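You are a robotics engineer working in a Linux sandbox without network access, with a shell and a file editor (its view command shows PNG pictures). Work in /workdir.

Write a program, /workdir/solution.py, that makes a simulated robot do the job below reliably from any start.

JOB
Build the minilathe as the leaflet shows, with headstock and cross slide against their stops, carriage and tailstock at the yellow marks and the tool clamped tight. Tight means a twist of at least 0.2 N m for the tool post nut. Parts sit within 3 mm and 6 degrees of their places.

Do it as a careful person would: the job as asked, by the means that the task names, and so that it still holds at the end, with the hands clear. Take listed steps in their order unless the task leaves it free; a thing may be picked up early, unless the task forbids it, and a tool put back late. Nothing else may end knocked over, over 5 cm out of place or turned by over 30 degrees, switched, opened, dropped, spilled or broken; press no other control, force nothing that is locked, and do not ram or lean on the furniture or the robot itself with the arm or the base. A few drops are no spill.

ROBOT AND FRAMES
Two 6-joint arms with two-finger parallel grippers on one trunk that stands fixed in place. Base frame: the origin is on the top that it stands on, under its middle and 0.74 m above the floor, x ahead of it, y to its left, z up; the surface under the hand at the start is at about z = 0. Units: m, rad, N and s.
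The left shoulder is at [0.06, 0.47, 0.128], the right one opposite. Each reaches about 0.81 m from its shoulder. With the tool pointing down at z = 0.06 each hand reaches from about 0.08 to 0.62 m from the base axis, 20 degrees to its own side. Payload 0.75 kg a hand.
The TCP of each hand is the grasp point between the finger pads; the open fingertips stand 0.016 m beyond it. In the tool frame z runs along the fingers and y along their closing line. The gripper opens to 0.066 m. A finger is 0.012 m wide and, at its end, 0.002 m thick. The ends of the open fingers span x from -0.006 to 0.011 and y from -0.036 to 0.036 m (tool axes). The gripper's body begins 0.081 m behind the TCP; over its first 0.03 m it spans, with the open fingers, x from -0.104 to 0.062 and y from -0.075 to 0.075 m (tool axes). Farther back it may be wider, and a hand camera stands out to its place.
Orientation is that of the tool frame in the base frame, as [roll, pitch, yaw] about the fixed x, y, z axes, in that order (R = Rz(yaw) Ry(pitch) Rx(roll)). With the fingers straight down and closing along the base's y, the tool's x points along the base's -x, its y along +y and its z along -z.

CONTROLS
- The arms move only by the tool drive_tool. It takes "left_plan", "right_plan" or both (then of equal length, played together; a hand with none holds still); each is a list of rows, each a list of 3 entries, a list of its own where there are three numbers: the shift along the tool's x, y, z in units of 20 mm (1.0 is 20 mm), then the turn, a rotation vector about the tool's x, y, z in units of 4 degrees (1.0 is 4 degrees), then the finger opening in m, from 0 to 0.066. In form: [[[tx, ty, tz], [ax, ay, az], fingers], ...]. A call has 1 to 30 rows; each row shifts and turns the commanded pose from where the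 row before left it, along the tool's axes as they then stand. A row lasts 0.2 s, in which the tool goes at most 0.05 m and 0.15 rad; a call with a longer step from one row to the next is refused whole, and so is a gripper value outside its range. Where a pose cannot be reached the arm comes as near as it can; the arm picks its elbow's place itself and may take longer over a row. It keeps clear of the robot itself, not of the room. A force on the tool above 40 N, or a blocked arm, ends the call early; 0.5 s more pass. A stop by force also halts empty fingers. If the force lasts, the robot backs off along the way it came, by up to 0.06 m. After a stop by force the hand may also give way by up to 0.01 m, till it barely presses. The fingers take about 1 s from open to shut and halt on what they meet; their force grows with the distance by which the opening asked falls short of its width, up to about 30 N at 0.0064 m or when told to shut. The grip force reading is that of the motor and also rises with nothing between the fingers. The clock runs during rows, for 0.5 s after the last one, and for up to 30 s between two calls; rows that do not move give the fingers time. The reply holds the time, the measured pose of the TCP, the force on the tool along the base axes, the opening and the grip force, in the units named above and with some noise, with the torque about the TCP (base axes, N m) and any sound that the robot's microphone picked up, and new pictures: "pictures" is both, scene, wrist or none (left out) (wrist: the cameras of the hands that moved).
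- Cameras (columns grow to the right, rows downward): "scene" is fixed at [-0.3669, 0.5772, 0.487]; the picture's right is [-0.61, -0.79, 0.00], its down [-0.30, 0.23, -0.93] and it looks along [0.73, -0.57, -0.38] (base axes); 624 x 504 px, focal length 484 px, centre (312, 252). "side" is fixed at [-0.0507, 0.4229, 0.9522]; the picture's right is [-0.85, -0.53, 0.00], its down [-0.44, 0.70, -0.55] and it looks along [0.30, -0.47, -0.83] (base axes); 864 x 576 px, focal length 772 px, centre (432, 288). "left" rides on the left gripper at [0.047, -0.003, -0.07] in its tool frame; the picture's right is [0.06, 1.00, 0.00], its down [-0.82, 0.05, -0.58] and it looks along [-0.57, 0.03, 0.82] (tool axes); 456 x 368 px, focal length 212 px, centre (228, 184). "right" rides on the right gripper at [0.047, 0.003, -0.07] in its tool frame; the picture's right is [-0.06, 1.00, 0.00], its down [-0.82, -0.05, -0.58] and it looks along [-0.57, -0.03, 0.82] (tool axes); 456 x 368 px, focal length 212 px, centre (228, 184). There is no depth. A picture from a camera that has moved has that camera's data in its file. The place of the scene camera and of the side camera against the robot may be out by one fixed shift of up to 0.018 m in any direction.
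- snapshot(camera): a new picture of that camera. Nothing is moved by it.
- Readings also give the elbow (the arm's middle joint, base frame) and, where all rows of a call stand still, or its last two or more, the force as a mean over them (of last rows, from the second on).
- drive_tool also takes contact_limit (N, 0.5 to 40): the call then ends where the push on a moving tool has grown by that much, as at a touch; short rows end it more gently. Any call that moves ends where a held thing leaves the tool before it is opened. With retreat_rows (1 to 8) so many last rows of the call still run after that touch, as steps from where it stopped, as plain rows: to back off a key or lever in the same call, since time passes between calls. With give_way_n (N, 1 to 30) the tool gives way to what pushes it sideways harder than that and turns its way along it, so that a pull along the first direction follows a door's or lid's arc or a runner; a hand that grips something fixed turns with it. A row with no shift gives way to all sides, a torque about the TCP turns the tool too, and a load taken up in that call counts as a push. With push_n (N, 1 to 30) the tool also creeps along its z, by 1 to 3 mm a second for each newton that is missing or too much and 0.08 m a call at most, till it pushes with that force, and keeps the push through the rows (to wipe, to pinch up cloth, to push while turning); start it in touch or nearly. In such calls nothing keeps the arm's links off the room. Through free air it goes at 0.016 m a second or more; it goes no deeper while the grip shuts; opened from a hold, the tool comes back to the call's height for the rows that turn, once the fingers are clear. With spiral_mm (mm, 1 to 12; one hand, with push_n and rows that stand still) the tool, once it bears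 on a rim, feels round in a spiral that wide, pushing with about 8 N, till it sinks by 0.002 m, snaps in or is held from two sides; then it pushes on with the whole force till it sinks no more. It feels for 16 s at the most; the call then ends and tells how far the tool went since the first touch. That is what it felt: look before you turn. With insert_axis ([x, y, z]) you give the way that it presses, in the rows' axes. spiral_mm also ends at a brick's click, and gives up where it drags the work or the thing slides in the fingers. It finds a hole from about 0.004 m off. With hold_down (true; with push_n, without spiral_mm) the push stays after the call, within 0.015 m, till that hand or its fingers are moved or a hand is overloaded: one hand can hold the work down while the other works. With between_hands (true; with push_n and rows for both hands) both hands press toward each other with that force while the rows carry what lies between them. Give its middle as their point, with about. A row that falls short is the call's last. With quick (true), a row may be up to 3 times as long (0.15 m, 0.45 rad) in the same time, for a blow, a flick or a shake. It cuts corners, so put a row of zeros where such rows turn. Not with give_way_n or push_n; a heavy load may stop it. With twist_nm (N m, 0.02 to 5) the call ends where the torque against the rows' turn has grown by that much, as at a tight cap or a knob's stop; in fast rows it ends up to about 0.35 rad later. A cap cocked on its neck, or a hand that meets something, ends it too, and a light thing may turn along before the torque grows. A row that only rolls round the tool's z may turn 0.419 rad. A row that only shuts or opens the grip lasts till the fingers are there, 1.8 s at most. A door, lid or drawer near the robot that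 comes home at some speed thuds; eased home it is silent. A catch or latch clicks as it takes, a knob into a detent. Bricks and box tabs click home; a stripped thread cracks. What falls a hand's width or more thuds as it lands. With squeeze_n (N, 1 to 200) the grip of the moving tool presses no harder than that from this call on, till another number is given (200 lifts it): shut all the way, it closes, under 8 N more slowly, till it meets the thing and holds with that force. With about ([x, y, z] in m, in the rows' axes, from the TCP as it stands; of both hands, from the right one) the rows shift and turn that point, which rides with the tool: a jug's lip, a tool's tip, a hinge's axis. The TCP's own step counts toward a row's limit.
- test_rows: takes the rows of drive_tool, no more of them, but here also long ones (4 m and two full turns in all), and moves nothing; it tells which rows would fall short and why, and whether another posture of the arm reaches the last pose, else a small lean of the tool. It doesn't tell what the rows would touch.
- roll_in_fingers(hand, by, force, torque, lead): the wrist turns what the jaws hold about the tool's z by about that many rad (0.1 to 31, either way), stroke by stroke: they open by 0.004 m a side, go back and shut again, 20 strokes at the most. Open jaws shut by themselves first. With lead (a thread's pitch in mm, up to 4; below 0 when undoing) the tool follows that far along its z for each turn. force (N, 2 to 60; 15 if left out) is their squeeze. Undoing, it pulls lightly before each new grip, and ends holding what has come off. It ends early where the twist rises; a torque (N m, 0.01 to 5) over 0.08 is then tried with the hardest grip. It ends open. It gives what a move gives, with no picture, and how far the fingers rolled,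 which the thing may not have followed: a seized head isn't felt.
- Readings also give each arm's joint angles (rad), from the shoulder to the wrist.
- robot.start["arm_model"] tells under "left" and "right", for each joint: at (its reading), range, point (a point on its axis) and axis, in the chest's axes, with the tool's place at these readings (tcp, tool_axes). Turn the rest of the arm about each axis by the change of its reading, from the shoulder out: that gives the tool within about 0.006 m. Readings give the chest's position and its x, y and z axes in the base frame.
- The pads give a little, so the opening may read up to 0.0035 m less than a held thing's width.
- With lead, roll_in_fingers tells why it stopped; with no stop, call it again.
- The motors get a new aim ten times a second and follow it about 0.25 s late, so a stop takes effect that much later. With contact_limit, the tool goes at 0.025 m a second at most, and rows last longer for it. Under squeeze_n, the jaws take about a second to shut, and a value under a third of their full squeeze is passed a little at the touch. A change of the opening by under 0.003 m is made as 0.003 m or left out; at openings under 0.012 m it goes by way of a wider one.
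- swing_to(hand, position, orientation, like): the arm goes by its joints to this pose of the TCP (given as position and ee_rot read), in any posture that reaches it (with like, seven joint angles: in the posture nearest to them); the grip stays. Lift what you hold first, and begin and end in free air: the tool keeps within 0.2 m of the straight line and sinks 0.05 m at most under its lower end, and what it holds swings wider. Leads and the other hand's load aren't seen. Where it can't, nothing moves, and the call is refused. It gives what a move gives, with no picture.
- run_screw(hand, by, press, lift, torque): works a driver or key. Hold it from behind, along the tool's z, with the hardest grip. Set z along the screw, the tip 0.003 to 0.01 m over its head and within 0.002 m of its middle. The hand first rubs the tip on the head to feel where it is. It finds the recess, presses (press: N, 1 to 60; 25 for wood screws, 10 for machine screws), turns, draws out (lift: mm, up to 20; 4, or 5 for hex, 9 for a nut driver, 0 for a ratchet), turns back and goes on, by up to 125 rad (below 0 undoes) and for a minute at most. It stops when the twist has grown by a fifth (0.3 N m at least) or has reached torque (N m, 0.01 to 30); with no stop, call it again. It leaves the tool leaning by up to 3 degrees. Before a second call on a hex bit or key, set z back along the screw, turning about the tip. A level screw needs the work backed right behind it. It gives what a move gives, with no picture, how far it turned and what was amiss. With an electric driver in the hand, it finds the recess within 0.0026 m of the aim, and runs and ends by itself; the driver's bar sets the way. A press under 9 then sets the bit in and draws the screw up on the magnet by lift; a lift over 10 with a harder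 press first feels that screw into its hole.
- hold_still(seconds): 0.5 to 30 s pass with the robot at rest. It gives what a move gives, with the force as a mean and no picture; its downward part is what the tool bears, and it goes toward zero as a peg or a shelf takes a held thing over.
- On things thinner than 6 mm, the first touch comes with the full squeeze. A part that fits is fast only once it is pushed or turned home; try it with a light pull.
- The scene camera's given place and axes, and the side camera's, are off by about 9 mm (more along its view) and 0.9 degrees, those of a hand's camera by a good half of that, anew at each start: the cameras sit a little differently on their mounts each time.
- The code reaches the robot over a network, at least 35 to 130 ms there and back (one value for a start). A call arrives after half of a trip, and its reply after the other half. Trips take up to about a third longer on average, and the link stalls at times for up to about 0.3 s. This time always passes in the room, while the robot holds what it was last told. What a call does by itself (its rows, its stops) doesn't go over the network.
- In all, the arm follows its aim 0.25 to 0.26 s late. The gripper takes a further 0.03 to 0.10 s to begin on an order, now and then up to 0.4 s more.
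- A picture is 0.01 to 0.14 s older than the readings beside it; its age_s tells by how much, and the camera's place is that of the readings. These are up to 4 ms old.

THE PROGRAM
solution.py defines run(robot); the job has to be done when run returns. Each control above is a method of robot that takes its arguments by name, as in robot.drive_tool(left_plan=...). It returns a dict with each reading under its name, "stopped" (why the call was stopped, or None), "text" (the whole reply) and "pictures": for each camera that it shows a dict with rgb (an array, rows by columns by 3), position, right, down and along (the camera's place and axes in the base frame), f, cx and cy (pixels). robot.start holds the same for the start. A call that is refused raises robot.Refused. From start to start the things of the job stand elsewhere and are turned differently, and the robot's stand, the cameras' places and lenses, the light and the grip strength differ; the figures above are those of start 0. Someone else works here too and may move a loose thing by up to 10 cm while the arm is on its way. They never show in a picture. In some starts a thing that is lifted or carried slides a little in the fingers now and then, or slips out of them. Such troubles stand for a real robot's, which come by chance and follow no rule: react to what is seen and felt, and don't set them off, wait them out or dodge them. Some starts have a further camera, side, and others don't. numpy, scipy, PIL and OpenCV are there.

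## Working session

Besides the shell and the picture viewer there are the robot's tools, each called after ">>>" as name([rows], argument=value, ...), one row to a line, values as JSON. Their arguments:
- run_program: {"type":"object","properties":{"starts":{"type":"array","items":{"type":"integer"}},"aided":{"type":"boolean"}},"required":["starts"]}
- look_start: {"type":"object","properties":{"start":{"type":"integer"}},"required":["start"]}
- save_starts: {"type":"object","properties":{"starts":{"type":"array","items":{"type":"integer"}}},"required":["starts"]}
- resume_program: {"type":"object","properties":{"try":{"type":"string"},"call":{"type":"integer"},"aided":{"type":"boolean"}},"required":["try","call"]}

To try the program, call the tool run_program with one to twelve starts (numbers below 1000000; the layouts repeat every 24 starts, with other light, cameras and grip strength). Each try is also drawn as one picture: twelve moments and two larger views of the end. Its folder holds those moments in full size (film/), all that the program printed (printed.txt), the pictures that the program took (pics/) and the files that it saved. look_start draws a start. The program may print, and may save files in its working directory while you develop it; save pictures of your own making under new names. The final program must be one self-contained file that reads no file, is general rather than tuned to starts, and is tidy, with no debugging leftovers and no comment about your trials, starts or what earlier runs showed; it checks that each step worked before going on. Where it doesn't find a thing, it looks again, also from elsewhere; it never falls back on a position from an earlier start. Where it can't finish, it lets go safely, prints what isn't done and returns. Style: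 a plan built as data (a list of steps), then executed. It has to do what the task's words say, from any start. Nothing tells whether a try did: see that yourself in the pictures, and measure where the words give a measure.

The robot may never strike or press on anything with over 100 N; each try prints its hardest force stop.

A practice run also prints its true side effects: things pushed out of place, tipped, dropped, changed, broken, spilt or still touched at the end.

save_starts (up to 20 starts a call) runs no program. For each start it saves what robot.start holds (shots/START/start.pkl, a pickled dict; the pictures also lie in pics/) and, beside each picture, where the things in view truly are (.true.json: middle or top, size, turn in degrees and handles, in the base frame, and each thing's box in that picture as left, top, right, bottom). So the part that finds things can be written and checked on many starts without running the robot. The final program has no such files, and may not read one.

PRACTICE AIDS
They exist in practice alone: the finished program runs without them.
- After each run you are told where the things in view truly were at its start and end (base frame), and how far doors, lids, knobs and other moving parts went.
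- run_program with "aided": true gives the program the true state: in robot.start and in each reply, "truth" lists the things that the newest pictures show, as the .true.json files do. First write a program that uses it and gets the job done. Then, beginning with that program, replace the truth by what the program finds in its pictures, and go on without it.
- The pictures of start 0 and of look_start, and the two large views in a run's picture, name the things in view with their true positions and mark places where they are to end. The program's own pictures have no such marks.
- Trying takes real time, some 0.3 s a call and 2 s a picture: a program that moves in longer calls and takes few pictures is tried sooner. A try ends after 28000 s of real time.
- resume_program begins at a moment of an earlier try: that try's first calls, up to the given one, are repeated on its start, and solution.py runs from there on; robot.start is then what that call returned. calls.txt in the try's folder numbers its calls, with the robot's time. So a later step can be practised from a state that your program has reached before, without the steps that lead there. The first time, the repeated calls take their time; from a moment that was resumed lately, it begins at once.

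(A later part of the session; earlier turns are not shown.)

```bash
cd /workdir; cat src/i_steps.py src/l_job.py; cat devrun.py
```

```text
from src.h_plan import *  # dev


# ---------------------------------------------------------------- the leaflet's steps

@dataclass(eq=False)
class Step:
    """A part goes to its seat on another along a way, which is given in the other's frame, from a depth before the seat.

    Its kind is "stop" or "mark" where it slides in a slot to one of these, "shaft" where it's pushed home sideways,
    "drop" where it's lowered, and "screw" for the nut. A step isn't backed if a push would slide the other part away.
    The approach leads from before the opening out into free air. The part may cover an earlier one, which then can't be
    put right any more, and it may serve as a handle by which the sliding parts under it are drawn to their places.
    """
    part: str
    onto: str
    seat: np.ndarray
    way: np.ndarray
    depth: float
    kind: str
    backed: bool = True
    approach: tuple = (0, 0, LIFT)
    covers: str = None
    handle: bool = False

    @property
    def slides(self):
        return self.kind in ("stop", "mark")

    @property
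    def lead(self):
        """The point of the part that enters first."""
        return self.way * (SHAPES[self.part].solids[0].corners @ self.way).max() * self.slides

    @property
    def play(self):
        return play(six(0.3 + (2.5 if self.slides else 1.2) * np.abs(self.way @ self.seat[:3, :3]), 0.7))

    @property
    def hold(self):
        """How far the part has to be in to stay there when it's let go."""
        return {"drop": 3, "screw": 1.5}.get(self.kind, min(self.depth / 2, 28))

    def pose_at(self, part, onto, short=0.0):
        """The part's pose a distance short of its seat, turned as near to its present pose as its symmetry allows."""
        twins = onto.T @ moved(self.seat, -short * self.way) @ symmetries(self.part)
        T = twins[norm(gap(twins, part.T)[:, 3:]).argmin()]
        return T @ turn(Z, rotvec(inv(T) @ part.T)[2] / DEG * part.shape.round)

    def errors(self, part, onto):
        """How far a part is short of its seat, its leading point off to the side, and by what angle it's turned."""
        seat, way = self.pose_at(part, onto), onto.T[:3, :3] @ self.way
        off = apply(part.T, self.lead) - apply(seat, self.lead)
        return -off @ way, off - (off @ way) * way, norm(gap(seat, part.T)[3:])

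    def has_entered(self, part, onto, by=2):
        short, aside, angle = self.errors(part, onto)
        return -40 < short < self.depth - by and norm(aside) < 4 and angle < 12 * DEG


PLAN = [
    Step("headstock", "bed", shift(-99.3, 0, 44), -X, 260, "stop"),
    Step("gear", "headstock", shift(-25.8, 0, SPINDLE_HEIGHT) @ turn(Y, -90), X, 14.3, "shaft", backed=False),
    Step("chuck", "headstock", shift(25, 0, SPINDLE_HEIGHT) @ turn(Y, 90), -X, 14.8, "shaft"),
    Step("motor", "headstock", shift(0, 0, 55.9), -Z, 9.5, "drop", handle=True),
    Step("guard", "bed", shift(-136.8, 0, 10.1), -Z, 11.7, "drop", approach=(-32, 0, 12), covers="gear"),
    Step("carriage", "bed", shift(6, 0, 44.1), -X, 151.8, "mark"),
    Step("slide", "carriage", shift(0, -13.8, 15.9), Y, 75.6, "stop"),
    Step("post", "slide", shift(0, -12, 9.9), -Z, 29.6, "drop"),
    Step("tool", "post", shift(-9.9, -2, 3.9), -Z, 4.8, "drop", covers="post"),
    Step("ring", "post", shift(0, 0, 11.9), -Z, 17.7, "drop", covers="tool"),
    Step("nut", "ring", shift(0, 0, 7.8), -Z, 9.9, "screw", covers="ring", handle=True),
    Step("tailstock", "bed", shift(96, 0, 44.1), -X, 61.7, "mark"),
    Step("centre", "tailstock", shift(7, 0, SPINDLE_HEIGHT) @ turn(Y, -90), X, 28.8, "shaft", backed=False),
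    Step("stop", "bed", shift(144.3, 0, 10.1), -Z, 11.7, "drop"),
    Step("wheel", "slide", shift(0, -49.9, 4.7) @ turn(X, 90), Y, 14.8, "shaft"),
    Step("wheel", "tailstock", shift(22, 0, SPINDLE_HEIGHT) @ turn(Y, 90), -X, 14.4, "shaft", backed=False),
]
LINE_UP = 5


def mounting(thing):
    """The step that has put a thing on what carries it; None if it's loose or held."""
    onto = thing.carrier.name if thing.carrier else None
    return next((step for step in PLAN if (step.part, step.onto) == (thing.name, onto)), None)


def slides(thing):
    return bool(mounting(thing)) and mounting(thing).slides


def is_possible(thing):
    """Whether a thing's pose isn't one beyond a seat that would have stopped it."""
    step = mounting(thing)
    return not step or step.kind == "mark" or step.errors(thing, thing.carrier)[0] > -2


def way_home(thing):
    """The shift that would bring a mounted thing to its place, by its own slot and those of the parts that carry it."""
    total = np.zeros(3)
    for link in filter(slides, thing.chain):
        step = mounting(link)
        short = step.errors(link, link.carrier)[0]
        total += link.carrier.T[:3, :3] @ step.way * (max(short, 0) if step.kind == "stop" else short)
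    return total


def seat_places(step, onto, start=None):
    """The ways onto a seat: all the way in, or in a slot also part way, from outside or from a distance in the slot."""
    first = step.depth + LINE_UP if start is None else start
    ends = [0]
    if step.slides:
        ends += [end for end in np.arange(step.depth - 50, 10, -35) if end < first - 20]
    places = []
    for end in ends:
        distances = np.linspace(first, end, int(abs(first - end) / 25) + 2)
        path = onto.T @ moved(step.seat, -np.outer(distances, step.way))
        if start is None:
            path = np.r_[moved(path[0], np.outer((1, 0.65, 0.3), onto.T[:3, :3] @ step.approach)), path]
        cost = (REGRIP_COST + end / 50) * (end > 0)
        places += [Place(path @ twin, RELEASE_GAP, cost, step.kind, end) for twin in symmetries(step.part)]
    return places


def rehearsal(T):
    """Each step, with the thing that its part goes onto and all that stands built by then, for a bed at a pose."""
    built = [Thing("bed", SHAPES["bed"], T)]
    for step in PLAN:
        yield step, next(thing for thing in built if thing.name == step.onto), built
        built = built + [Thing(step.part, SHAPES[step.part], next(thing.T for thing in built if thing.name == step.onto) @ step.seat)]


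def buildable(arms, T, things):
    """Whether every part can be brought to its seat on a bed at a pose; those at the ends are tried first."""
    stages = sorted(rehearsal(T), key=lambda stage: -norm((stage[1].T @ stage[0].seat - T)[:2, 3]))
    return all(fitting(arms, [place for place in seat_places(step, onto) if not place.short], grips(step.part), things + built)
               for step, onto, built in stages)


# ---------------------------------------------------------------- dragging the bed

DRAG_STRIDE, BED_PIVOT = 15, 125
BED_OUTLINE = skin([box("black", 155.7, 44.8, (4, 8))], 14)


def dragged(T, at, by):
    """The bed's pose after its point at a distance along it has been shifted; its other end trails."""
    point = apply(T, at * X) + by
    along = unit(point - apply(T, -np.sign(at) * BED_PIVOT * X)) * np.sign(at)
    return pose(point, np.c_[along, np.cross(Z, along), Z]) @ shift(-at)


def awkwardness(arms, T):
    """For a bed at a pose: by how many degrees an arm's waist would be overturned to hold a hand above either end."""
    ends = apply(T, np.outer(SIDES, 165 * X))[:, None, :2] - [arm.shoulder[:2] for arm in arms]
    waists = np.abs(np.arctan2(ends[..., 1], ends[..., 0])) / DEG + np.maximum(np.abs(norm(ends) - 410) - 190, 0)
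    return np.maximum(waists.min(1) - 70, 0).max()


def plan_drag(arms, bed, fixed, loose):
    """The easiest drag after which the lathe can be built, and the loose things that are in its way; or None."""
    options, least = [], min(room(fixed, apply(bed.T, BED_OUTLINE), table=False) - 1, 10)
    for at, angle in product((-100, -60, 60, 110), range(-100, 101, 10)):
        way, path = turn(Z, angle)[:3, 0] * np.sign(at) * DRAG_STRIDE, [bed.T]
        for _ in range(19):
            path = path + [dragged(path[-1], at, path[-1][:3, :3] @ way)]
            if room(fixed, apply(path[-1], BED_OUTLINE), table=False) < least:
                break
            if awkwardness(arms, path[-1]) < 13:
                blockers = in_the_way(loose, apply(np.array(path), BED_OUTLINE), 15)
                options.append((len(path) + 4 * len(blockers) + awkwardness(arms, path[-1]), at, np.array(path), blockers))
    for cost, at, path, blockers in sorted(options, key=lambda option: option[0])[:100]:
        things = fixed + [thing for thing in loose if thing not in blockers]
        there, back = Place(path, PICK_GAP), Place(path[::-1], PICK_GAP)
        holds = fitting(arms, [there], pinched("bed", Y, 45.6, (at, 0, 32), 9, 0), things, 4)
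        holds = [hold for hold in holds if hand_way(*hold, back, things)[1] > 2]
        if holds and buildable(arms, path[-1], fixed):
            return Move(*holds[0], back, there, cost), blockers
    return None
from src.k_build import *  # dev


# ---------------------------------------------------------------- the job

# How near its seat a part has to be. Each correction widens that a little, up to a limit.
SLID_WITHIN, SEATED_WITHIN, WIDENING, PLACED_WITHIN, PLACED_ANGLE = 1.2, 1.8, 0.4, 2.4, 4 * DEG
NEARLY, CORRECTIONS, TRIES, MISSED, CONTRADICTED = 9, 4, 20, 20, -10
SETBACKS = Trouble, ArithmeticError, LookupError, ValueError


@contextmanager
def remembered(part, tool):
    """Notes the tool's pose on a part if trouble comes of it, so that the next try is made in another way."""
    try:
        yield
    except Trouble:
        part.failed_tries += (tool,)
        raise


class Builder(Hands):
    """Works through the plan, each time from how things are seen to stand."""

    def __init__(self, robot):
        super().__init__(robot)
        self.parts, self.corrections, self.moved = {}, dict.fromkeys(PLAN, 0), []

    def named(self, name):
        for thing in self.world.things:
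            if thing.name == name:
                return thing
        raise Trouble(f"no {name} is to be seen")

    def step_of(self, part):
        return max((step for step in PLAN if step.part == part.name), key=lambda step: self.parts.get(step) is part)

    def loose(self):
        return [thing for thing in self.world.things if thing.name in PINCHES and not thing.carrier]

    def part_for(self, step):
        """The thing that a step mounts; it's looked for again if it hasn't been found yet."""
        if step not in self.parts:
            free = [thing for thing in self.world.things if thing.name == step.part and thing not in self.parts.values()]
            free = free or self.find([step.part], self.survey(self.arms, RANDOM.uniform(-12, 4)))
            if not free:
                raise Trouble(f"no {step.part} is to be seen")
            self.parts[step] = min(free, key=lambda thing: norm(thing.middle - apply(self.named(step.onto).T, step.seat[:3, 3])))
            if step.has_entered(self.parts[step], self.named(step.onto)):
                self.settle(self.parts[step], self.parts[step].T)
        return self.parts[step]

    def is_mounted(self, step):
        return step in self.parts and isinstance(self.parts[step].carrier, Thing)

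    def is_done(self, step):
        if not self.is_mounted(step):
            return False
        part = self.parts[step]
        short, aside, angle = step.errors(part, part.carrier)
        within = min((SLID_WITHIN if step.slides else SEATED_WITHIN) + WIDENING * self.corrections[step], PLACED_WITHIN)
        return (-(within if step.kind == "mark" else 4) < short < within and norm(aside) < PLACED_WITHIN
                and angle < PLACED_ANGLE and (self.tight or step.kind != "screw"))

    def is_open(self, step):
        """Whether a step isn't done and something can still be done about it."""
        covered = any(other.covers == step.part and self.is_mounted(other) for other in PLAN)
        return not self.is_mounted(step) or not (self.is_done(step) or covered or self.corrections[step] >= CORRECTIONS)

    def is_nearly_done(self, step):
        return self.is_mounted(step) and abs(step.errors(self.parts[step], self.parts[step].carrier)[0]) < NEARLY

    def riding_steps(self, step):
        """The steps whose parts a step's part carries."""
        return [other for other in PLAN if other in self.parts and self.parts.get(step) in self.parts[other].chain[1:]]

    def gauge(self, part, pictures):
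        """Puts a mounted part where along its way pictures bear it out best. Returns whether they don't speak against it."""
        step, onto = mounting(part), part.carrier
        shorts = np.round(step.errors(part, onto)[0] / 2) * 2 + np.arange(-22, 23, 2)
        shorts = shorts[((shorts >= 0) | (step.kind == "mark")) & (shorts < step.depth)]
        return self.measure(part, [step.pose_at(part, onto, short) for short in shorts], pictures) > CONTRADICTED

    def inspect(self, steps, spots, distance):
        """Measures afresh, in views of some spots, how far some steps' parts are from their seats."""
        self.tag = "inspect"  # dev
        before = self.report(steps)  # dev
        parts = [self.parts[step] for step in steps]
        for step, part in zip(steps, parts):
            self.world.put(part, step.pose_at(part, part.carrier, step.errors(part, part.carrier)[0]), step.play, part.carrier)
        pictures = [picture for spot in spots for picture in self.views(spot, distance, 2)]
        amiss = [part for part in parts if not self.gauge(part, pictures)]
        self.note("  inspected", len(pictures), before, "\n             ->", self.report(steps), [t.name for t in amiss])  # dev
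        if amiss:
            raise Lost(*amiss)

    def report(self, steps):  # dev
        return " ".join("%s %.1f/%.1f/%.1f" % (s.part[:5], e[0], norm(e[1]), e[2] / DEG) for s in steps if self.is_mounted(s) for e in [s.errors(self.parts[s], self.parts[s].carrier)])  # dev

    def refit(self, thing, pictures):
        """Looks in pictures for a thing, and for what carries it, near their poses. Returns whether it's seen there."""
        if mounting(thing):
            return [self.gauge(link, pictures) for link in reversed(thing.chain[:-1])][-1]
        for picture in pictures:
            self.world.follow(picture, thing, 3, is_possible)
        if thing.name in PINCHES and len(pictures) > 2:
            turned, lead = other_way_round(thing, pictures, self.obstacles(thing))
            self.note("  way round", round(lead, 1))  # dev
            if lead > 2 * TELLTALE:
                self.world.put(thing, turned, LYING)
        borne = length = 0
        for picture in pictures:
            self.see(picture)
            borne, length = borne - self.doubt(thing), length + self.support.get(thing, (0, 0))[1]
        self.note("  refit", thing.name, round(borne), round(length))  # dev
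        return borne > 0 and length > 30

    def find_again(self, thing):
        """Looks for a lost thing where it was, then round about, then on the whole table; it's kept clear of meanwhile."""
        spot, riders = thing.middle, [other for other in self.world.things if thing in other.chain]
< truncated lines 300-333 >
...n, and where it's to be brought."""
        if step.has_entered(part, onto):
            return ([Place(part.T[None] @ twin, PICK_GAP, 0, "slot") for twin in symmetries(part.name)],
                    seat_places(step, onto, step.errors(part, onto)[0]))
        return pick_places(part), seat_places(step, onto)

    def choose(self, part, sources, targets):
        """The next move that brings a part toward one of the targets; without one, the part is let go."""
        move = self.plan(part, sources, targets)
        if not move:
            if isinstance(part.carrier, Arm):
                self.free_hand(part.carrier)
            raise Trouble(f"the {part.name} can't be reached")
        self.note(" plan", part.name, move.arm.name, "cost", round(move.cost, 1), move.target.kind, move.target.short, "w", round(move.grip.width), "askew" * bool(move.source.askew), "odd" * bool(move.grip.cost > 1.9), "tilt", *(round(np.degrees(np.arccos(np.clip(-(p.path[-1] @ move.grip.T)[2, 2], -1, 1)))) for p in (move.source, move.target)))  # dev
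        return move

    def pick_up(self, part, sources, targets):
        move = self.choose(part, sources, targets)
        with remembered(part, move.source.path[-1] @ move.grip.T):
            self.take(move, part)
            if move.source.kind != "slot":
                self.lift(move.arm)

    def set_aside(self, part, avoided):
        """Moves a loose part to a free place well away from the lathe and from some other things."""
        self.note(" ASIDE", part.name)  # dev
        self.moved.append(part)
        targets = rests(part, self.obstacles(part), RESTS[part.name][:1] + [part.T[2, :3]], avoided + [self.named("bed")])
        self.pick_up(part, pick_places(part), targets)
        move = self.choose(part, pick_places(part), targets)
        self.set_down(move.arm, move.target)

    def blocker(self, part, sources, targets):
        """A loose thing that lies in a part's way to its seat, or without which alone the hand would have room."""
        others = [thing for thing in self.loose() if thing is not part]
        for other in in_the_way(others, apply(targets[0].path, part_skin(part.shape)), 5):
            return other
        for places in (sources, targets):
            if not fitting(self.arms, places, grips(part.name), self.obstacles(part)):
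                for other in sorted(others, key=lambda thing: norm(thing.middle - places[0].path[-1, :3, 3]))[:3]:
                    if other not in self.moved and fitting(self.arms, places, grips(part.name), self.obstacles(part, other)):
                        return other
        return None

    def make_room(self):
        """Brings the bed one move nearer to where all seats are in reach, or moves a part that the lathe would hem in.

        Returns whether there was anything to do.
        """
        bed, loose = self.named("bed"), self.loose()
        fixed = self.obstacles(bed, *loose)
        found = not buildable(self.arms, bed.T, fixed) and plan_drag(self.arms, bed, fixed, loose)
        if found:
            move, blockers = found
            self.note(" DRAG", move.arm.name, len(move.target.path), move.target.path[-1][:2], [t.name for t in blockers])  # dev
            swept = [Thing(bed.name, bed.shape, T) for T in move.target.path]
            self.set_aside(blockers[0], swept) if blockers else self.drag(move, bed)
            return True
        for (step, _, built), part in product(rehearsal(bed.T), loose):
            if part.name == step.part:
                sources = [place for place in pick_places(part) if not place.askew]
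                now, then = (fitting(self.arms, sources, grips(part.name), things) for things in (self.obstacles(part), fixed + built))
                if now and not then and self.moved.count(part) < 2:
                    self.set_aside(part, [])
                    return True
        return False

    def advance(self, step):
        """Brings a step's part one move nearer to its seat; a sliding part is put right by a handle on it, if it has one."""
        part = self.part_for(step)
        if self.is_nearly_done(step):
            self.inspect([step], [part.middle], 45 + part.shape.radius)
            if self.is_done(step):
                return
            self.corrections[step] += 1
        step = next((other for other in self.riding_steps(step) if other.handle and step.slides), step)
        part, onto = self.parts[step], self.named(step.onto)
        if not isinstance(part.carrier, Arm):
            other = self.blocker(part, *self.places(step, part, onto))
            if other:
                return self.set_aside(other, [part])
            self.pick_up(part, *self.places(step, part, onto))
        move = self.choose(part, *self.places(step, part, onto))
        with remembered(part, move.target.path[-1] @ move.grip.T):
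            self.set_down(move.arm, move.target) if move.target.kind == "rest" else self.mount(move, step, onto)

    def free_hand(self, arm):
        """Lets go of the held part where it will stay: in its opening if it's far enough in, or else on the table."""
        part = self.held(arm)
        step = self.step_of(part)
        onto = self.named(step.onto)
        if step.has_entered(part, onto, step.hold):
            self.let_go(arm, part.T, step.play, onto)
        else:
            if step.has_entered(part, onto, -LINE_UP):
                self.withdraw(arm, step, onto)
            self.put_away(arm)

    def recover(self):
        """Finds again whatever has slipped in the fingers or out of them, or isn't where it was."""
        for arm in filter(self.held, self.arms):
            part = self.held(arm)
            self.set_fingers(arm, 0)
            if arm.width < 3:
                self.note("  DROPPED", part.name, part.middle)  # dev
                step, arm.load = self.step_of(part), 0
                fall = cast(self.obstacles(), part.middle, -Z[None])[0][0] - 12
                self.world.put(part, moved(part.T, -Z * fall * (not step.has_entered(part, self.named(step.onto)))), LYING)
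                part.missed = LOST
            elif part.missed > MISSED and not self.world.follow(self.picture, part, 3, is_possible):
                part.missed = LOST
                self.free_hand(arm)
                part.missed = LOST
            elif any(thing.missed == LOST for thing in self.obstacles()) or not self.may_go_on(self.step_of(part)):
                self.free_hand(arm)
        for _ in PLAN:
            lost = [thing for thing in self.world.things if thing.missed > MISSED]
            if not lost or any(map(self.held, self.arms)):
                break
            self.note("  MISSED", [(t.name, round(t.missed, 0)) for t in lost])  # dev
            self.find_again(min(lost, key=lambda thing: len(thing.chain)))

    def may_go_on(self, step):
        """Whether a step has its part and all steps before it have theirs mounted."""
        return step in self.parts and all(map(self.is_mounted, PLAN[:PLAN.index(step)]))

    def next_step(self):
        """The step whose part is in a hand, or else the first open one; parts that later steps may shove are put right last."""
        def can_wait(step):
            return step.slides and self.is_nearly_done(step) and bool(self.riding_steps(step))

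        held = [step for step, part in self.parts.items() if isinstance(part.carrier, Arm)]
        return next(iter(held + sorted(filter(self.is_open, PLAN), key=can_wait)), None)

    def prepare(self):
        """Makes room till there's nothing more to do."""
        for _ in range(12):
            try:
                self.recover()
                self.checkpoint(PLAN[0])  # dev
                if not self.make_room():
                    return
            except SETBACKS as error:
                print(f"making room: {error}")
                if not isinstance(error, Trouble): __import__("traceback").print_exc()  # dev

    def build(self):
        """Does the next step again and again, till a last look finds nothing open or one step has taken too many tries."""
        tries, last_look = dict.fromkeys(PLAN + [None], 0), None
        while max(tries.values()) < TRIES:
            step = self.next_step()
            try:
                self.recover()
                step = self.next_step()
                self.checkpoint(step or PLAN[-1])  # dev
                if step:
                    self.advance(step)
                elif last_look == len(self.grips_taken):
                    return
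                else:
                    last_look = len(self.grips_taken)
                    self.inspect(PLAN, apply(self.named("bed").T, [(x, 0, 80) for x in (-100, 0, 105)]), 110)
                tries[step] += 1
            except SETBACKS as error:
                print(f"{step.part if step else 'last look'}: {error}")
                if not isinstance(error, Trouble): __import__("traceback").print_exc()  # dev
                tries[step] += 2

    def finish(self):
        """Lets go of whatever is held and takes the hands clear."""
        self.deadline += TIME_TO_LET_GO
        for arm in self.arms * 2 if self.world else ():
            with suppress(*SETBACKS, OutOfTime):
                if self.held(arm):
                    self.free_hand(arm)
                if norm(arm.q - arm.parked) > 8 * DEG:
                    self.go(arm, arm.parked, look=False)


def run(robot):
    builder = Builder(robot)
    try:
        builder.explore()
        builder.prepare()
        builder.build()
    except (*SETBACKS, OutOfTime) as error:
        print(f"Giving up: {error}")
    builder.finish()
    left = [f"{step.part} on {step.onto}" for step in PLAN if not builder.is_done(step)]
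    print("Not done: " + ", ".join(left) if left else "The lathe is built.")

import glob, traceback, os
REAL_LIMIT=3500; EXPLORE_ONLY=False
_note=Rig.note
def _checkpoint(self,step):
    state={k:v for k,v in self.__dict__.items() if k not in('robot','log','parts','corrections','deadline','skipped')}
    state['parts']={PLAN.index(s):p for s,p in self.parts.items()}
    class P(pickle.Pickler):
        def persistent_id(self,o):
            if isinstance(o,Shape):
                return next((k for k,v in SHAPES.items() if v is o),None) or {id(ROOM):'ROOM',id(TRUNK):'TRUNK',id(ARM_FOOT):'ARM_FOOT'}[id(o)]
            if isinstance(o,type) and o.__name__ in('Arm','Thing','World','HandPicture','Grip'): return 'class '+o.__name__
    try:
        with open(f'ck{self.calls}.pkl','wb') as f: P(f).dump(state)
    except Exception as e: print('checkpoint failed',e)
    self.note('STEP',step.part)
    _save(self)
def _save(self):
    with open('log.pkl','ab') as f:
        for n,e in enumerate(self.log):
            if e: pickle.dump(dict(e,n=n,white={a.name:getattr(a,'white',None) for a in self.arms}),f); self.log[n]=None
Builder.checkpoint=_checkpoint
def load_checkpoint(rig,f):
    class U(pickle.Unpickler):
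        def persistent_load(self,k): return SHAPES[k] if k in SHAPES else globals()[k.replace('class ','')]
    state=U(open(f,'rb')).load()
    state['parts']={PLAN[i]:p for i,p in state['parts'].items()}
    rig.__dict__.update(state)
TRUE={'bed':'lathe bed','motor':'motor unit','slide':'cross slide','post':'tool post','ring':'clamp ring','stop':'end stop','tool':'turning tool','centre':'tail centre','guard':'gear guard','gear':'spindle gear','chuck':'lathe chuck','wheel':'handwheel','nut':'tool post nut'}
def _keep(self,seen):
    for t in seen:
        same=[o for o in self.truth if o['name']==t['name']]
        if t['name']=='handwheel':
            same=[o for o in same if not any(o is n for n in seen)] if len(same)>1 else []
        if same:
            o=min(same,key=lambda o:norm(np.subtract(o['centre'],t['centre']))); self.truth=[x for x in self.truth if x is not o]
        self.truth=self.truth+[t]
Rig.keep_truth=_keep
def verdict(self):
    bed=[t for t in self.truth if t['name']=='lathe bed']
    if not bed: return 'no truth'
    T=shift(*np.array(bed[0]['centre'][:2])*1000)@turn(Z,bed[0]['yaw']); out=[]
    for step,onto,built in rehearsal(T):
        S=onto.T@step.seat; c=apply(S,SHAPES[step.part].centre)
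        t=min((t for t in self.truth if t['name']==TRUE.get(step.part,step.part)),key=lambda t:norm(np.array(t['centre'])*1000-c),default=None)
        if t is None: out.append(step.part+':?'); continue
        e=(np.array(t['centre'])*1000-c)@T[:3,:3]; yaw=(t['yaw']-bed[0]['yaw']+180)%360-180
        bad=not SHAPES[step.part].round and ((abs(yaw)>3 and not(step.part=='stop' and abs(yaw)>176)) or t['tilt']>2)
        if norm(e)>1.7 or bad: out.append(f"{step.part}:{e.round(1)}"+(f" y{yaw:.0f} t{t['tilt']}" if bad else ''))
    return ' '.join(out) or 'all within 1.7'
SETBACKS=SETBACKS+(TypeError,AttributeError,NameError); TRIES=14
Builder.skipped=()
_is_open,_may=Builder.is_open,Builder.may_go_on
Builder.is_open=lambda self,step: step not in self.skipped and _is_open(self,step)
Builder.may_go_on=lambda self,step: step in self.parts and step not in self.skipped and all(self.is_mounted(s) or s in self.skipped for s in PLAN[:PLAN.index(step)])
def build_on(rig):
    for _ in range(4):
        rig.build()
        step=rig.next_step()
        if not step: return
        rig.note('SKIP',step.part); rig.skipped+=(step,)
        for s in PLAN:
            if any(o.part==s.onto and not rig.is_mounted(o) for o in rig.skipped) and s not in rig.skipped: rig.skipped+=(s,)
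def run(robot):
    import sys
    out=sys.stdout; sys.stdout=sys.stderr=open('notes.txt','w',buffering=1)
    try: run_(robot)
    finally:
        sys.stdout=out; print(open('notes.txt').read().splitlines()[-4][:100])
def run_(robot):
    rig=Builder(robot)
    import signal, resource
    def _alarm(*a): raise OutOfTime('alarm')
    try: signal.signal(signal.SIGALRM,_alarm); signal.alarm(REAL_LIMIT)
    except ValueError: print('no alarm')
    _send=Rig.send; t0=time.time()
    def send(self,*a,**k):
        if time.time()-t0>REAL_LIMIT: raise OutOfTime('real time')
        return _send(self,*a,**k)
    Rig.send=send
    pickle.dump({k:v for k,v in robot.start.items() if k!='pictures'},open('start.pkl','wb'))
    try:
        if robot.start['time']>1: load_checkpoint(rig,open('/workdir/resume.txt').read().strip())
        else: rig.explore()
        if EXPLORE_ONLY: rig.checkpoint(PLAN[0]); return rig.note('rss',resource.getrusage(0).ru_maxrss//1024,'cpu',time.process_time(),'real',time.time()-t0)
        if not rig.parts: rig.prepare()
        build_on(rig)
    except Exception: traceback.print_exc()
    try: rig.finish()
    except Exception: traceback.print_exc()
    rig.note('LEFT',[s.part for s in PLAN if not rig.is_done(s)])
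    rig.note(rig.report(PLAN))
    rig.note('TRUTH',verdict(rig))
    _save(rig)
    rig.note('cpu',round(time.process_time()),'rss',resource.getrusage(0).ru_maxrss//1024,'real',round(time.time()-t0))
```

```bash
cd /workdir; sed -n 118,155p src/l_job.py; cat src/g_world.py; cat src/j_rig.py
```

```text
    def find_again(self, thing):
        """Looks for a lost thing where it was, then round about, then on the whole table; it's kept clear of meanwhile."""
        spot, riders = thing.middle, [other for other in self.world.things if thing in other.chain]
        self.tag = "find " + thing.name  # dev
        thing.missed = LOST
        pictures = self.views(spot, 40 + min(thing.shape.radius, 90), 3)
        for rider in riders:
            rider.missed = 0
        if self.refit(thing, pictures):
            return None if thing.carrier else self.settle(thing, thing.T)
        for rider in riders:
            rider.missed = LOST
        if thing.name in FIXTURES:
            search = Search(self.survey(self.arms), self.sighted())
            found = [find_fixture(search, thing.name, *(spot[:2, None] + (-140, 140)), 180).thing]
        else:
            pictures += self.views(spot, 190, 4)
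            found = (pictures and self.find([thing.name], pictures, spot)
                     or self.find([thing.name], self.survey(self.arms, RANDOM.uniform(-12, 4))))
        if not found:
            raise Trouble(f"no {thing.name} is to be seen")
        self.world.things = [other for other in self.world.things if other not in found]
        self.settle(thing, found[0].T)
        for rider in riders:
            rider.missed = 0

    def settle(self, thing, T):
        """Enters a thing that has been found, as mounted if it's seen to be."""
        self.world.put(thing, T, LEVEL if thing.name in FIXTURES else LYING)
        self.parts = {step: part for step, part in self.parts.items() if part is not thing}
        for step, onto in product(PLAN, self.world.things):
            if (step.part, step.onto) == (thing.name, onto.name) and step.has_entered(thing, onto):
                self.world.put(thing, T, step.play, onto)
                self.parts[step] = thing

    def places(self, step, part, onto):
        """Where a step's part can be taken, and where it's to be brought."""
        if step.has_entered(part, onto):
from src.f_find import *  # dev


# ---------------------------------------------------------------- what is where

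LEAST_SUPPORT = 0.3


def play(spread, frame=np.eye(4)):
    """The play of a thing that may move by a spread along the axes of a frame, which is given in its own."""
    R = frame[:3, :3]
    return np.block([[R, np.tensordot(frame[:3, 3], CROSS, 1) @ R], [0 * R, R]]) * spread


def play_in_hand(grip):
    """The play of a part that the tool holds at a pose in the part's frame."""
    return play(six((1.0, 0.3, 1.0), (1, 2.5, 1)), grip)


FIXED, LEVEL, LYING = play(six(0, 0)), play(six((2, 2, 0), (0, 0, 1))), play(six(1.5, 3))


class World:
    """The known things and the arms' errors, all kept up to date from pictures by one Kalman filter."""

    def __init__(self, arms, covariance):
        size = len(CALIBRATION_SPREAD)
        self.slots = {arm: slice(n * size, (n + 1) * size) for n, arm in enumerate(arms)}
        self.postures = {arm: arm.q + np.pi for arm in arms}
        self.covariance, self.things = covariance, []

    def put(self, thing, T, play, carrier=None):
        """Starts afresh on a thing, at a pose that is known to within its play."""
        if thing not in self.slots:
            self.slots[thing] = slice(len(self.covariance), len(self.covariance) + 6)
            self.covariance = np.pad(self.covariance, (0, 6))
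        if thing not in self.things:
            self.things.append(thing)
        self.covariance[self.slots[thing]] = self.covariance[:, self.slots[thing]] = 0
        thing.carrier, thing.local, thing.play, thing.missed = carrier, inv(carrier.T) @ T if carrier else T, play, 0
        self.loosen(thing, 1)

    def loosen(self, thing, share):
        """Allows for a thing's having moved by a share of its play."""
        self.covariance[self.slots[thing], self.slots[thing]] += share ** 2 * thing.play @ thing.play.T

    def follow(self, picture, thing, reach, is_possible):
        """Looks within a thing's play for a pose that a picture bears out clearly better. Returns whether there is one."""
        start = best = thing.local
        others = [t for t in self.things if t is not thing and picture.may_show(t)]
        slack = reach * thing.play * (norm(thing.play.T) > 1 if len(thing.chain) > 1 else 1)

        def worth(widths, share):
            return sum(e.length * (e.support() - 0.62) for e in fit(thing, [picture], others, widths, share * slack))

        least = max(worth([1], 0), 0) + 7
        for size in np.linspace(0, 4, 12 * reach):
            thing.local = stepped(start, slack @ RANDOM.normal(size=6) * size)
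            gain = worth((6, 3, 1.5, 0.8), 3 / np.sqrt(reach))
            shifted = np.linalg.pinv(slack) @ gap(np.eye(4), inv(start) @ thing.local)
            if gain > least and np.abs(shifted).max() < 8 and is_possible(thing):
                best, least = thing.local, gain
        thing.local = best
        if best is not start:
            self.put(thing, thing.T, thing.play, thing.carrier)
        return best is not start

    def change_posture(self, arm, q):
        """The part of an arm's errors that goes with its posture fades as it moves."""
        kept = np.exp(-0.02 - norm(q - self.postures[arm]) / (40 * DEG))
        slot = slice(self.slots[arm].stop - 6, self.slots[arm].stop)
        self.postures[arm], arm.calibration = q, np.r_[arm.calibration[:-6], kept * arm.calibration[-6:]]
        self.covariance[slot] *= kept
        self.covariance[:, slot] *= kept
        self.covariance[slot, slot] += (1 - kept ** 2) * np.diag(POSTURE_SPREAD ** 2)

    def jacobian(self, picture, thing, points, slopes):
        """How offsets across a thing's edges change with the filter's state."""
        J = np.zeros((len(points), len(self.covariance)))
        for link in thing.chain:
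            J[:, self.slots[link]] = gradients(link.T, points, slopes)
        if thing.chain[-1].carrier is not picture.arm:
            J[:, self.slots[picture.arm]] = -gradients(picture.T, points, slopes) @ picture.sway
        return J

    def see(self, picture, things):
        """Corrects the state by some things' edges in a picture. Returns the support and the length of each one's edges."""
        arm = picture.arm
        self.change_posture(arm, picture.q)
        scene = [t for t in self.things if picture.may_show(t)]
        things = [t for t in things if t in scene]
        before, calibration = {t: t.local for t in self.things}, arm.calibration

        def move(step):
            arm.calibration = calibration + step[self.slots[arm]]
            picture.T = arm.camera(picture.q)
            for thing, local in before.items():
                thing.local = stepped(local, step[self.slots[thing]])

        def doubt(edges):
            points, _, slopes = edges.now()
            J = self.jacobian(picture, edges.thing, points, slopes)
            return np.clip(np.sqrt((J @ self.covariance * J).sum(1).mean()), 1.3, 6)

        def settle(found, widths, step):
            for share in (0, 0, 0.3, 0.6, 1, 1):
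                H, b = 0 * self.covariance, 0 * step
                for edges, width in zip(found, widths):
                    points, slopes, away, weights = edges.equations(width ** (1 - share) * 0.7 ** share)
                    J = self.jacobian(picture, edges.thing, points, slopes)
                    H, b = H + J.T * weights @ J, b + J.T @ (weights * away)
                covariance = np.linalg.solve(np.eye(len(H)) + self.covariance @ H, self.covariance)
                step = covariance @ (b + H @ step)
                move(step)
            return step, covariance

        zero, support = np.zeros(len(self.covariance)), {}
        move(zero)
        first = [e for e in (Edges(picture, t, scene, 14) for t in things) if e.length > 8]
        while True:
            step, covariance = settle(first, [doubt(e) for e in first], zero)
            found = [Edges(picture, e.thing, scene, 4) if np.abs(e.now()[1]).max() > 2.5 else e for e in first]
            if found != first:
                step, covariance = settle([e for e in found if len(e)], np.ones(len(found)), step)
            support.update((e.thing, (e.support(), e.length)) for e in found)
            if all(support[e.thing][0] > LEAST_SUPPORT for e in first):
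                self.covariance = (covariance + covariance.T) / 2
                return support
            first = [e for e in first if support[e.thing][0] > LEAST_SUPPORT]
            move(zero)
from src.i_steps import *  # dev
import pickle, time  # dev
np.set_printoptions(precision=2, suppress=True, linewidth=190)  # dev


# ---------------------------------------------------------------- moving and looking

class Trouble(Exception):
    """Something didn't go as expected; the step is taken up again from how things then stand."""


class OutOfTime(Exception):
    """The job has taken far longer than it should."""


TIME_LIMIT, TIME_TO_LET_GO = 5000, 400
# The stations of the survey: turns of the waist, and for each in turn the reaches and rolls of the hand.
SURVEY = {"right": (2, 24, 46, 68), "left": (26, 47, 68)}
SWEEPS = ((310, 165), (310, 0), (460, 80), (460, -90)), ((460, -165), (460, 0), (310, -80), (310, 90))
# Where on the table each large thing is looked for: ranges of x and y, and the greatest turn.
FIXTURES = {"leaflet": ((440, 640), (-240, 100), 12), "bed": ((60, 500), (-400, 140), 180),
            "left tray": ((180, 460), (60, 300), 24), "right tray": ((180, 460), (-560, -300), 24),
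            "back tray": ((360, 560), (-340, -20), 24)}
SCENERY = ("room", "leaflet", "robot")


class Rig:
    """The robot in its world: moves the arms, takes pictures and finds things."""

    def __init__(self, robot):
        self.robot, self.world = robot, None
        self.arms = [Arm(name, robot.start) for name in SURVEY]
        self.picture, self.support, self.stirred, self.deadline = None, {}, [], robot.start["time"] + TIME_LIMIT
        self.log, self.time, self.calls, self.tag, self.truth = [], 0, 0, "", []  # dev

    def note(self, *words):  # dev
        print(f"{self.time:6.0f} c{self.calls} p{len(self.log)}", *words, flush=True)  # dev

    def s(self, *things):  # dev
        return " ".join("%.2f/%.0f" % self.support.get(t, (0, 0)) for t in things)  # dev

    def held(self, arm):
        return next((thing for thing in self.world.things if thing.carrier is arm), None)

    def obstacles(self, *but):
        return [thing for thing in self.world.things if thing not in but and not isinstance(thing.carrier, Arm)]

    def sighted(self):
        return [thing for thing in self.obstacles() if thing.missed < LOST]

    def send(self, arm, rows, aims, look=False):
        """Has an arm follow rows that end at joint aims, and takes a picture at the end if asked to look."""
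        for first in range(0, len(rows), 30):
            last = min(first + 30, len(rows))
            options = {"pictures": "wrist"} if look and last == len(rows) else {}
            try:
                reply = self.robot.drive_tool(**{arm.name + "_plan": rows[first:last]}, **options)
            except self.robot.Refused as error:
                raise Trouble(f"the {arm.name} arm refuses: {error}")
            self.keep_truth(reply.get("truth") or [])  # dev
            self.time, self.calls = reply["time"], self.calls + 1  # dev
            arm.read(reply)
            arm.aim = aims[last - 1]
            if reply["time"] > self.deadline:
                raise OutOfTime("time is up")
            if reply["stopped"] or "out of reach" in reply["text"]:
                self.note("STOP", reply["stopped"], reply["text"][-200:].replace("\n", " "))  # dev
                arm.aim, arm.anchored, arm.stops = arm.q, False, arm.stops + 1
                raise Trouble(f"the {arm.name} arm stopped short")
            if "sound" in reply["text"] or "heard" in reply["text"]: self.note("SOUND", reply["text"][-200:].replace("\n", " "))  # dev
        self.last = dict(trim=arm.trim, aim=arm.aim, force=reply[arm.name + "_force"], truth=reply.get("truth"))  # dev
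        if look:
            self.picture = HandPicture(arm, reply["pictures"][arm.name])
            self.see(self.picture)

    def drive(self, arm, postures, look=True, learn=0.4, **push):
        """Takes an arm through postures, a row or more to each, and learns a share of how far it ends off the last."""
        aims, lead = arm.aims(np.array(postures), **push)
        self.send(arm, *arm.rows(np.r_[aims, aims[-1:]]), look)
        arm.trim = np.clip(arm.trim + learn * np.clip(arm.q - postures[-1], -DEG, DEG) * np.abs(lead), -1.5 * DEG, 1.5 * DEG)
        return self.picture

    def roll(self, arm, angle, look=True):
        """Turns a hand about its own axis."""
        shares = np.r_[np.linspace(0, 1, int(abs(angle) / 0.25) + 2), 1]
        rows = [[[0, 0, 0], [0, 0, share * float(angle) / (4 * DEG)], arm.fingers / 1000] for share in np.diff(shares).tolist()]
        self.send(arm, rows, arm.aim + np.outer(shares[1:] * angle, np.arange(6) == 5), look)

    def doubt(self, thing, expected=FAIR_SUPPORT):
        """By how many edge marks the last picture falls short of an expected support for a thing."""
        support, length = self.support.get(thing, (0, 0))
        return (expected - support) * length

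    def stir(self, thing, share, handled=False):
        """Allows for a touch having moved a thing, more so if it's itself handled, and all that carries it."""
        self.stirred = [thing] * handled + [link for link in thing.chain[handled:] if slides(link)]
        for link in thing.chain:
            self.world.loosen(link, share / 4 if link.name == "bed" else share)

    def see(self, picture):
        """Brings the world up to date by a picture, following things that have been shifted a little."""
        if self.world:
            picture.mask_fingers()
            watched = [thing for thing in self.world.things if thing.name not in SCENERY and thing.missed < LOST]
            self.support = self.world.see(picture, watched)
            for thing in sorted(self.support, key=self.doubt, reverse=True)[:2]:
                movers = [link for link in thing.chain if link in self.stirred or isinstance(link.carrier, Arm)]
                movers = movers if mounting(thing) else [thing] * (thing.name not in CRADLES)
                before = [link.T for link in movers], self.support.get(thing, 0)  # dev
                if self.doubt(thing) > 3 and any(self.world.follow(picture, link, 1, is_possible) for link in movers):
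                    self.support = self.world.see(picture, watched)
                    self.note("  followed", thing.name, np.round(before[1], 2), self.s(thing), *(gap(T, link.T) / six(1, 1) for T, link in zip(before[0], movers)))  # dev
            for thing in self.support:
                if not mounting(thing):
                    thing.missed = max(thing.missed + self.doubt(thing, 0.25 if thing.name in CRADLES else 0.4), 0)
            self.stirred = []
        self.log.append(dict(self.last, tag=self.tag, call=self.calls, time=self.time, arm=picture.arm.name, q=picture.q, width=picture.width, T=picture.T, tool=picture.arm.tool(), calibration=picture.arm.calibration, mount=picture.arm.mount, f=picture.f, jpg=cv2.imencode(".jpg", picture.rgb, [cv2.IMWRITE_JPEG_QUALITY, 96, cv2.IMWRITE_JPEG_SAMPLING_FACTOR, cv2.IMWRITE_JPEG_SAMPLING_FACTOR_444])[1], things=[(t.name, t.T, getattr(t.carrier, "name", None), self.support.get(t)) for t in self.world.things] if self.world else []))  # dev

    def measure(self, thing, trials, pictures):
        """Moves a thing to the one of some poses that pictures bear out clearly better, if any. Returns how well they do."""
        others, start, frame = self.obstacles(thing), thing.local, thing.local @ inv(thing.T)
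        pictures = [picture for picture in pictures if picture.may_show(thing)]

        def worth(T):
            thing.local = frame @ T
            return sum(e.length * (e.support() - 0.45) for e in fit(thing, pictures, others, [1], 0.3 * thing.play))

        worths = np.array([worth(T) for T in (thing.T, *trials)])
        thing.local = start
        if worths.max() > worths[0] + TELLTALE:
            self.note("  measured", thing.name, worths.round())  # dev
            self.world.put(thing, trials[worths.argmax() - 1], thing.play, thing.carrier)
            for picture in pictures:
                self.see(picture)
        return worths.max()

    def anchor(self, arm):
        """Makes the robot's own aim for an arm the one that is kept here."""
        T = arm.frames(arm.aim)[0]
        with suppress(self.robot.Refused):
            arm.read(self.robot.swing_to(hand=arm.name, position=(T[:3, 3] / 1000).tolist(),
                                         orientation=Rotation.from_matrix(T[:3, :3]).as_euler("xyz").tolist()))
            arm.anchored = True
            self.calls += 1  # dev

    def go(self, arm, goal, look=True):
        """Moves an arm round the things to a posture, slowly where it comes near them; the other arm waits aside."""
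        if not np.isfinite(goal).all():
            raise Trouble(f"the {arm.name} arm can't reach")
        for other in self.arms:
            if other is not arm and norm(other.q - other.parked) > 8 * DEG and goal is not arm.parked:
                self.go(other, other.parked, look=False)
        found = route(arm, goal, self.obstacles(), self.held(arm))
        if not found:
            raise Trouble(f"the {arm.name} arm has no free way")
        postures, gaps = np.r_[[arm.q], found[0]], found[1]
        pace = np.minimum(np.clip(gaps / AMPLE, 0.3, 0.95), top_pace(postures[1:])) / min(1 + arm.stops, 3)
        rows = np.r_[0, np.cumsum(duration(arm, postures[:-1], postures[1:]) / pace)]
        times = np.r_[np.arange(0.5, rows[-1] - 0.8), max(rows[-1] - 0.3, 0), rows[-1]]
        postures = np.transpose([np.interp(times, rows, joint) for joint in postures.T])
        arm.trim = arm.trim * np.exp(-norm(goal - arm.q) / (400 * DEG))
        picture = self.drive(arm, postures, look and arm.anchored, learn=0.25)
        arm.stops = 0
        if not arm.anchored:
            self.anchor(arm)
            picture = self.drive(arm, [goal], look)
        return picture

    def shift_to(self, arm, T, look=True, **options):
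        """Moves the tool straight to a nearby pose."""
        start = arm.tool()
        change = gap(start, T)
        count = int(max(norm(change[:3]) / 9, norm(change[3:]) / (3 * DEG))) + 1
        postures = arm.solve(nudge(start, np.outer(np.arange(1, count + 1) / count, change)))
        if not np.isfinite(postures).all():
            raise Trouble(f"the {arm.name} arm can't reach")
        return self.drive(arm, postures, look, **options)

    def set_fingers(self, arm, opening, look=False):
        arm.fingers = float(min(opening, OPEN))
        self.send(arm, [[[0, 0, 0], [0, 0, 0], arm.fingers / 1000]], [arm.aim], look)

    def look(self, arm):
        self.set_fingers(arm, arm.fingers, look=True)

    def get_clear(self, arm):
        """Takes an empty hand just far enough away that nothing is between its fingers or beside them."""
        tool = arm.tool()
        tools = np.r_[tool @ pose(np.outer((20, 40, 70, 100), -Z)), moved(tool, np.outer((40, 80, 140), Z))]
        postures = np.array([q for q in (arm.q, *arm.solve(tools), arm.parked) if np.isfinite(q[0])])
        gaps = np.min([arm_room(arm, postures, opening, self.obstacles()) for opening in np.linspace(0, OPEN, 5)], 0)
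        first = np.minimum(gaps, 7).argmax()
        if first:
            self.go(arm, postures[first])

    def open_to(self, arm, opening):
        """Sets the fingers of an empty hand, in free air."""
        if abs(min(opening, OPEN) - arm.fingers) > 1:
            self.get_clear(arm)
            self.set_fingers(arm, opening)

    def survey(self, arms, aside=0):
        """Pictures of the whole table from well above it."""
        pictures = []
        for arm in arms:
            self.open_to(arm, OPEN)
            for n, waist in enumerate(SURVEY[arm.name]):
                for reach, roll in SWEEPS[(n + bool(aside)) % 2]:
                    goal = arm.station(waist + aside, reach, roll)
                    with suppress(Trouble):
                        pictures.append(self.go(arm, goal) if self.world else self.drive(arm, [goal]))
            self.go(arm, arm.parked, look=False) if self.world else self.drive(arm, [arm.parked], look=False)
        return pictures

    def explore(self):
        """Calibrates the arms and finds the room, the trays, the bed and the parts."""
        for arm in self.arms:
            self.anchor(arm)
            self.drive(arm, [arm.parked], look=False)
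        pictures = self.survey(self.arms)
        self.world = world = World(self.arms, calibrate(self.arms, pictures))
        for shape, T in [(TRUNK, shift())] + [(ARM_FOOT, shift(*arm.shoulder[:2])) for arm in self.arms]:
            world.put(Thing("robot", shape, T), T, FIXED)
        search, missing = Search(pictures, world.things), [step.part for step in PLAN]
        for name, ranges in FIXTURES.items():
            thing = find_fixture(search, name, *ranges).thing
            world.put(thing, thing.T, FIXED if name in SCENERY else LEVEL)
            search.explain(thing)
            for part, cradle in CRADLES.get(name, ()):
                T = thing.T @ cradle
                find = search.polish(part, T, search.views_of(apply(T, SHAPES[part].centre), 8))
                if find.support > FAIR_SUPPORT:
                    world.put(find.thing, find.thing.T, LYING)
                    missing.remove(part)
        self.room = find_room(search)
        world.put(self.room, self.room.T, FIXED)
        del search
        for picture in pictures:
            world.see(picture, [thing for thing in world.things if thing.name not in SCENERY])
        for picture in pictures:
            world.change_posture(picture.arm, picture.q + np.pi)
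            picture.T = picture.arm.camera(picture.q)
        self.note("missing", missing)  # dev
        for afresh in (False, False, True):
            if missing:
                for thing in self.find(missing, self.survey(self.arms, -9) if afresh else pictures):
                    missing.remove(thing.name)

    def views(self, spot, distance, count, earlier=()):
        """Makes some earlier pictures of a spot up to a number, from other sides."""
        pictures = list(earlier)
        for arm in sorted(self.arms, key=lambda arm: norm(arm.shoulder - spot)):
            while len(pictures) < count and not self.held(arm):
                goal = viewpoint(arm, spot, distance, self.obstacles(), [p.T[:3, 3] for p in pictures])
                if goal is None:
                    break
                try:
                    self.open_to(arm, OPEN)
                    pictures.append(self.go(arm, goal))
                except Trouble:
                    break
        return pictures

    def examine(self, thing, names, earlier, others):
        """Looks closely at a roughly placed thing. Returns the named parts that it may be, each in its likeliest pose."""
        self.tag = "inspect " + thing.name  # dev
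        close, others = self.views(thing.middle, 25 + thing.shape.radius, 3), self.sighted() + others
        search = Search(close + earlier, others)
        finds = rivals(search, thing, names, list(range(len(search.pictures))))
        if max(finds).support < CLEAR_SUPPORT:
            finds += identify(search, thing.middle, sorted(set(names)))
        best = max(finds).thing
        for count in (3, 5, 7):
            close = self.views(best.middle, 25 + best.shape.radius, count, close)
            fit(best, close, others, (2, 1.2, 0.8), LYING)
            turned, lead = other_way_round(best, close, others)
            self.note("   way round", best.name, len(close), round(lead, 1))  # dev
            best.local = turned if lead > 0 else best.local
            if abs(lead) > TELLTALE:
                break
        self.note("close", thing.name, thing.middle, len(close), [(f.thing.name, round(f.evidence), round(float(f.support), 2)) for f in finds])  # dev
        return [find for find in finds if find.support > FAIR_SUPPORT]

    def find(self, names, pictures, around=None):
        """Looks for parts in some pictures, then closely at each place where one seems to lie. Returns those found."""
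        corner = self.room.T[:2, 3]
        low, high = np.array([-20, corner[1]]), corner + (0, 965)
        if around is not None:
            low, high = np.maximum(low, around[:2] - 170), np.minimum(high, around[:2] + 170)
        search = Search(pictures, self.sighted())
        places = find_parts(search, names, search.spots(low, high, 12 + 2 * len(names)))
        self.note("rough", [[(f.thing.name, round(f.evidence), round(float(f.support), 2)) for f in finds] for finds in places])  # dev
        places = [finds for finds in places if any(find in finds for find in share_out(places, names))]
        rough = sorted((max(finds).thing for finds in places), key=lambda thing: (thing.middle[1] < 0, thing.middle[1]))
        backing = {thing: [pictures[n] for n in search.views_of(thing.middle, 3)] for thing in rough}
        del search
        for thing in rough:
            self.world.put(thing, thing.T, FIXED)
            thing.missed = LOST
        try:
            places = [self.examine(thing, names, backing[thing], [other for other in rough if other is not thing]) for thing in rough]
        finally:
            self.world.things = [thing for thing in self.world.things if thing not in rough]
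        found = [find.thing for find in share_out(places, names)]
        for thing in found:
            self.world.put(thing, thing.T, LYING)
        return found
```

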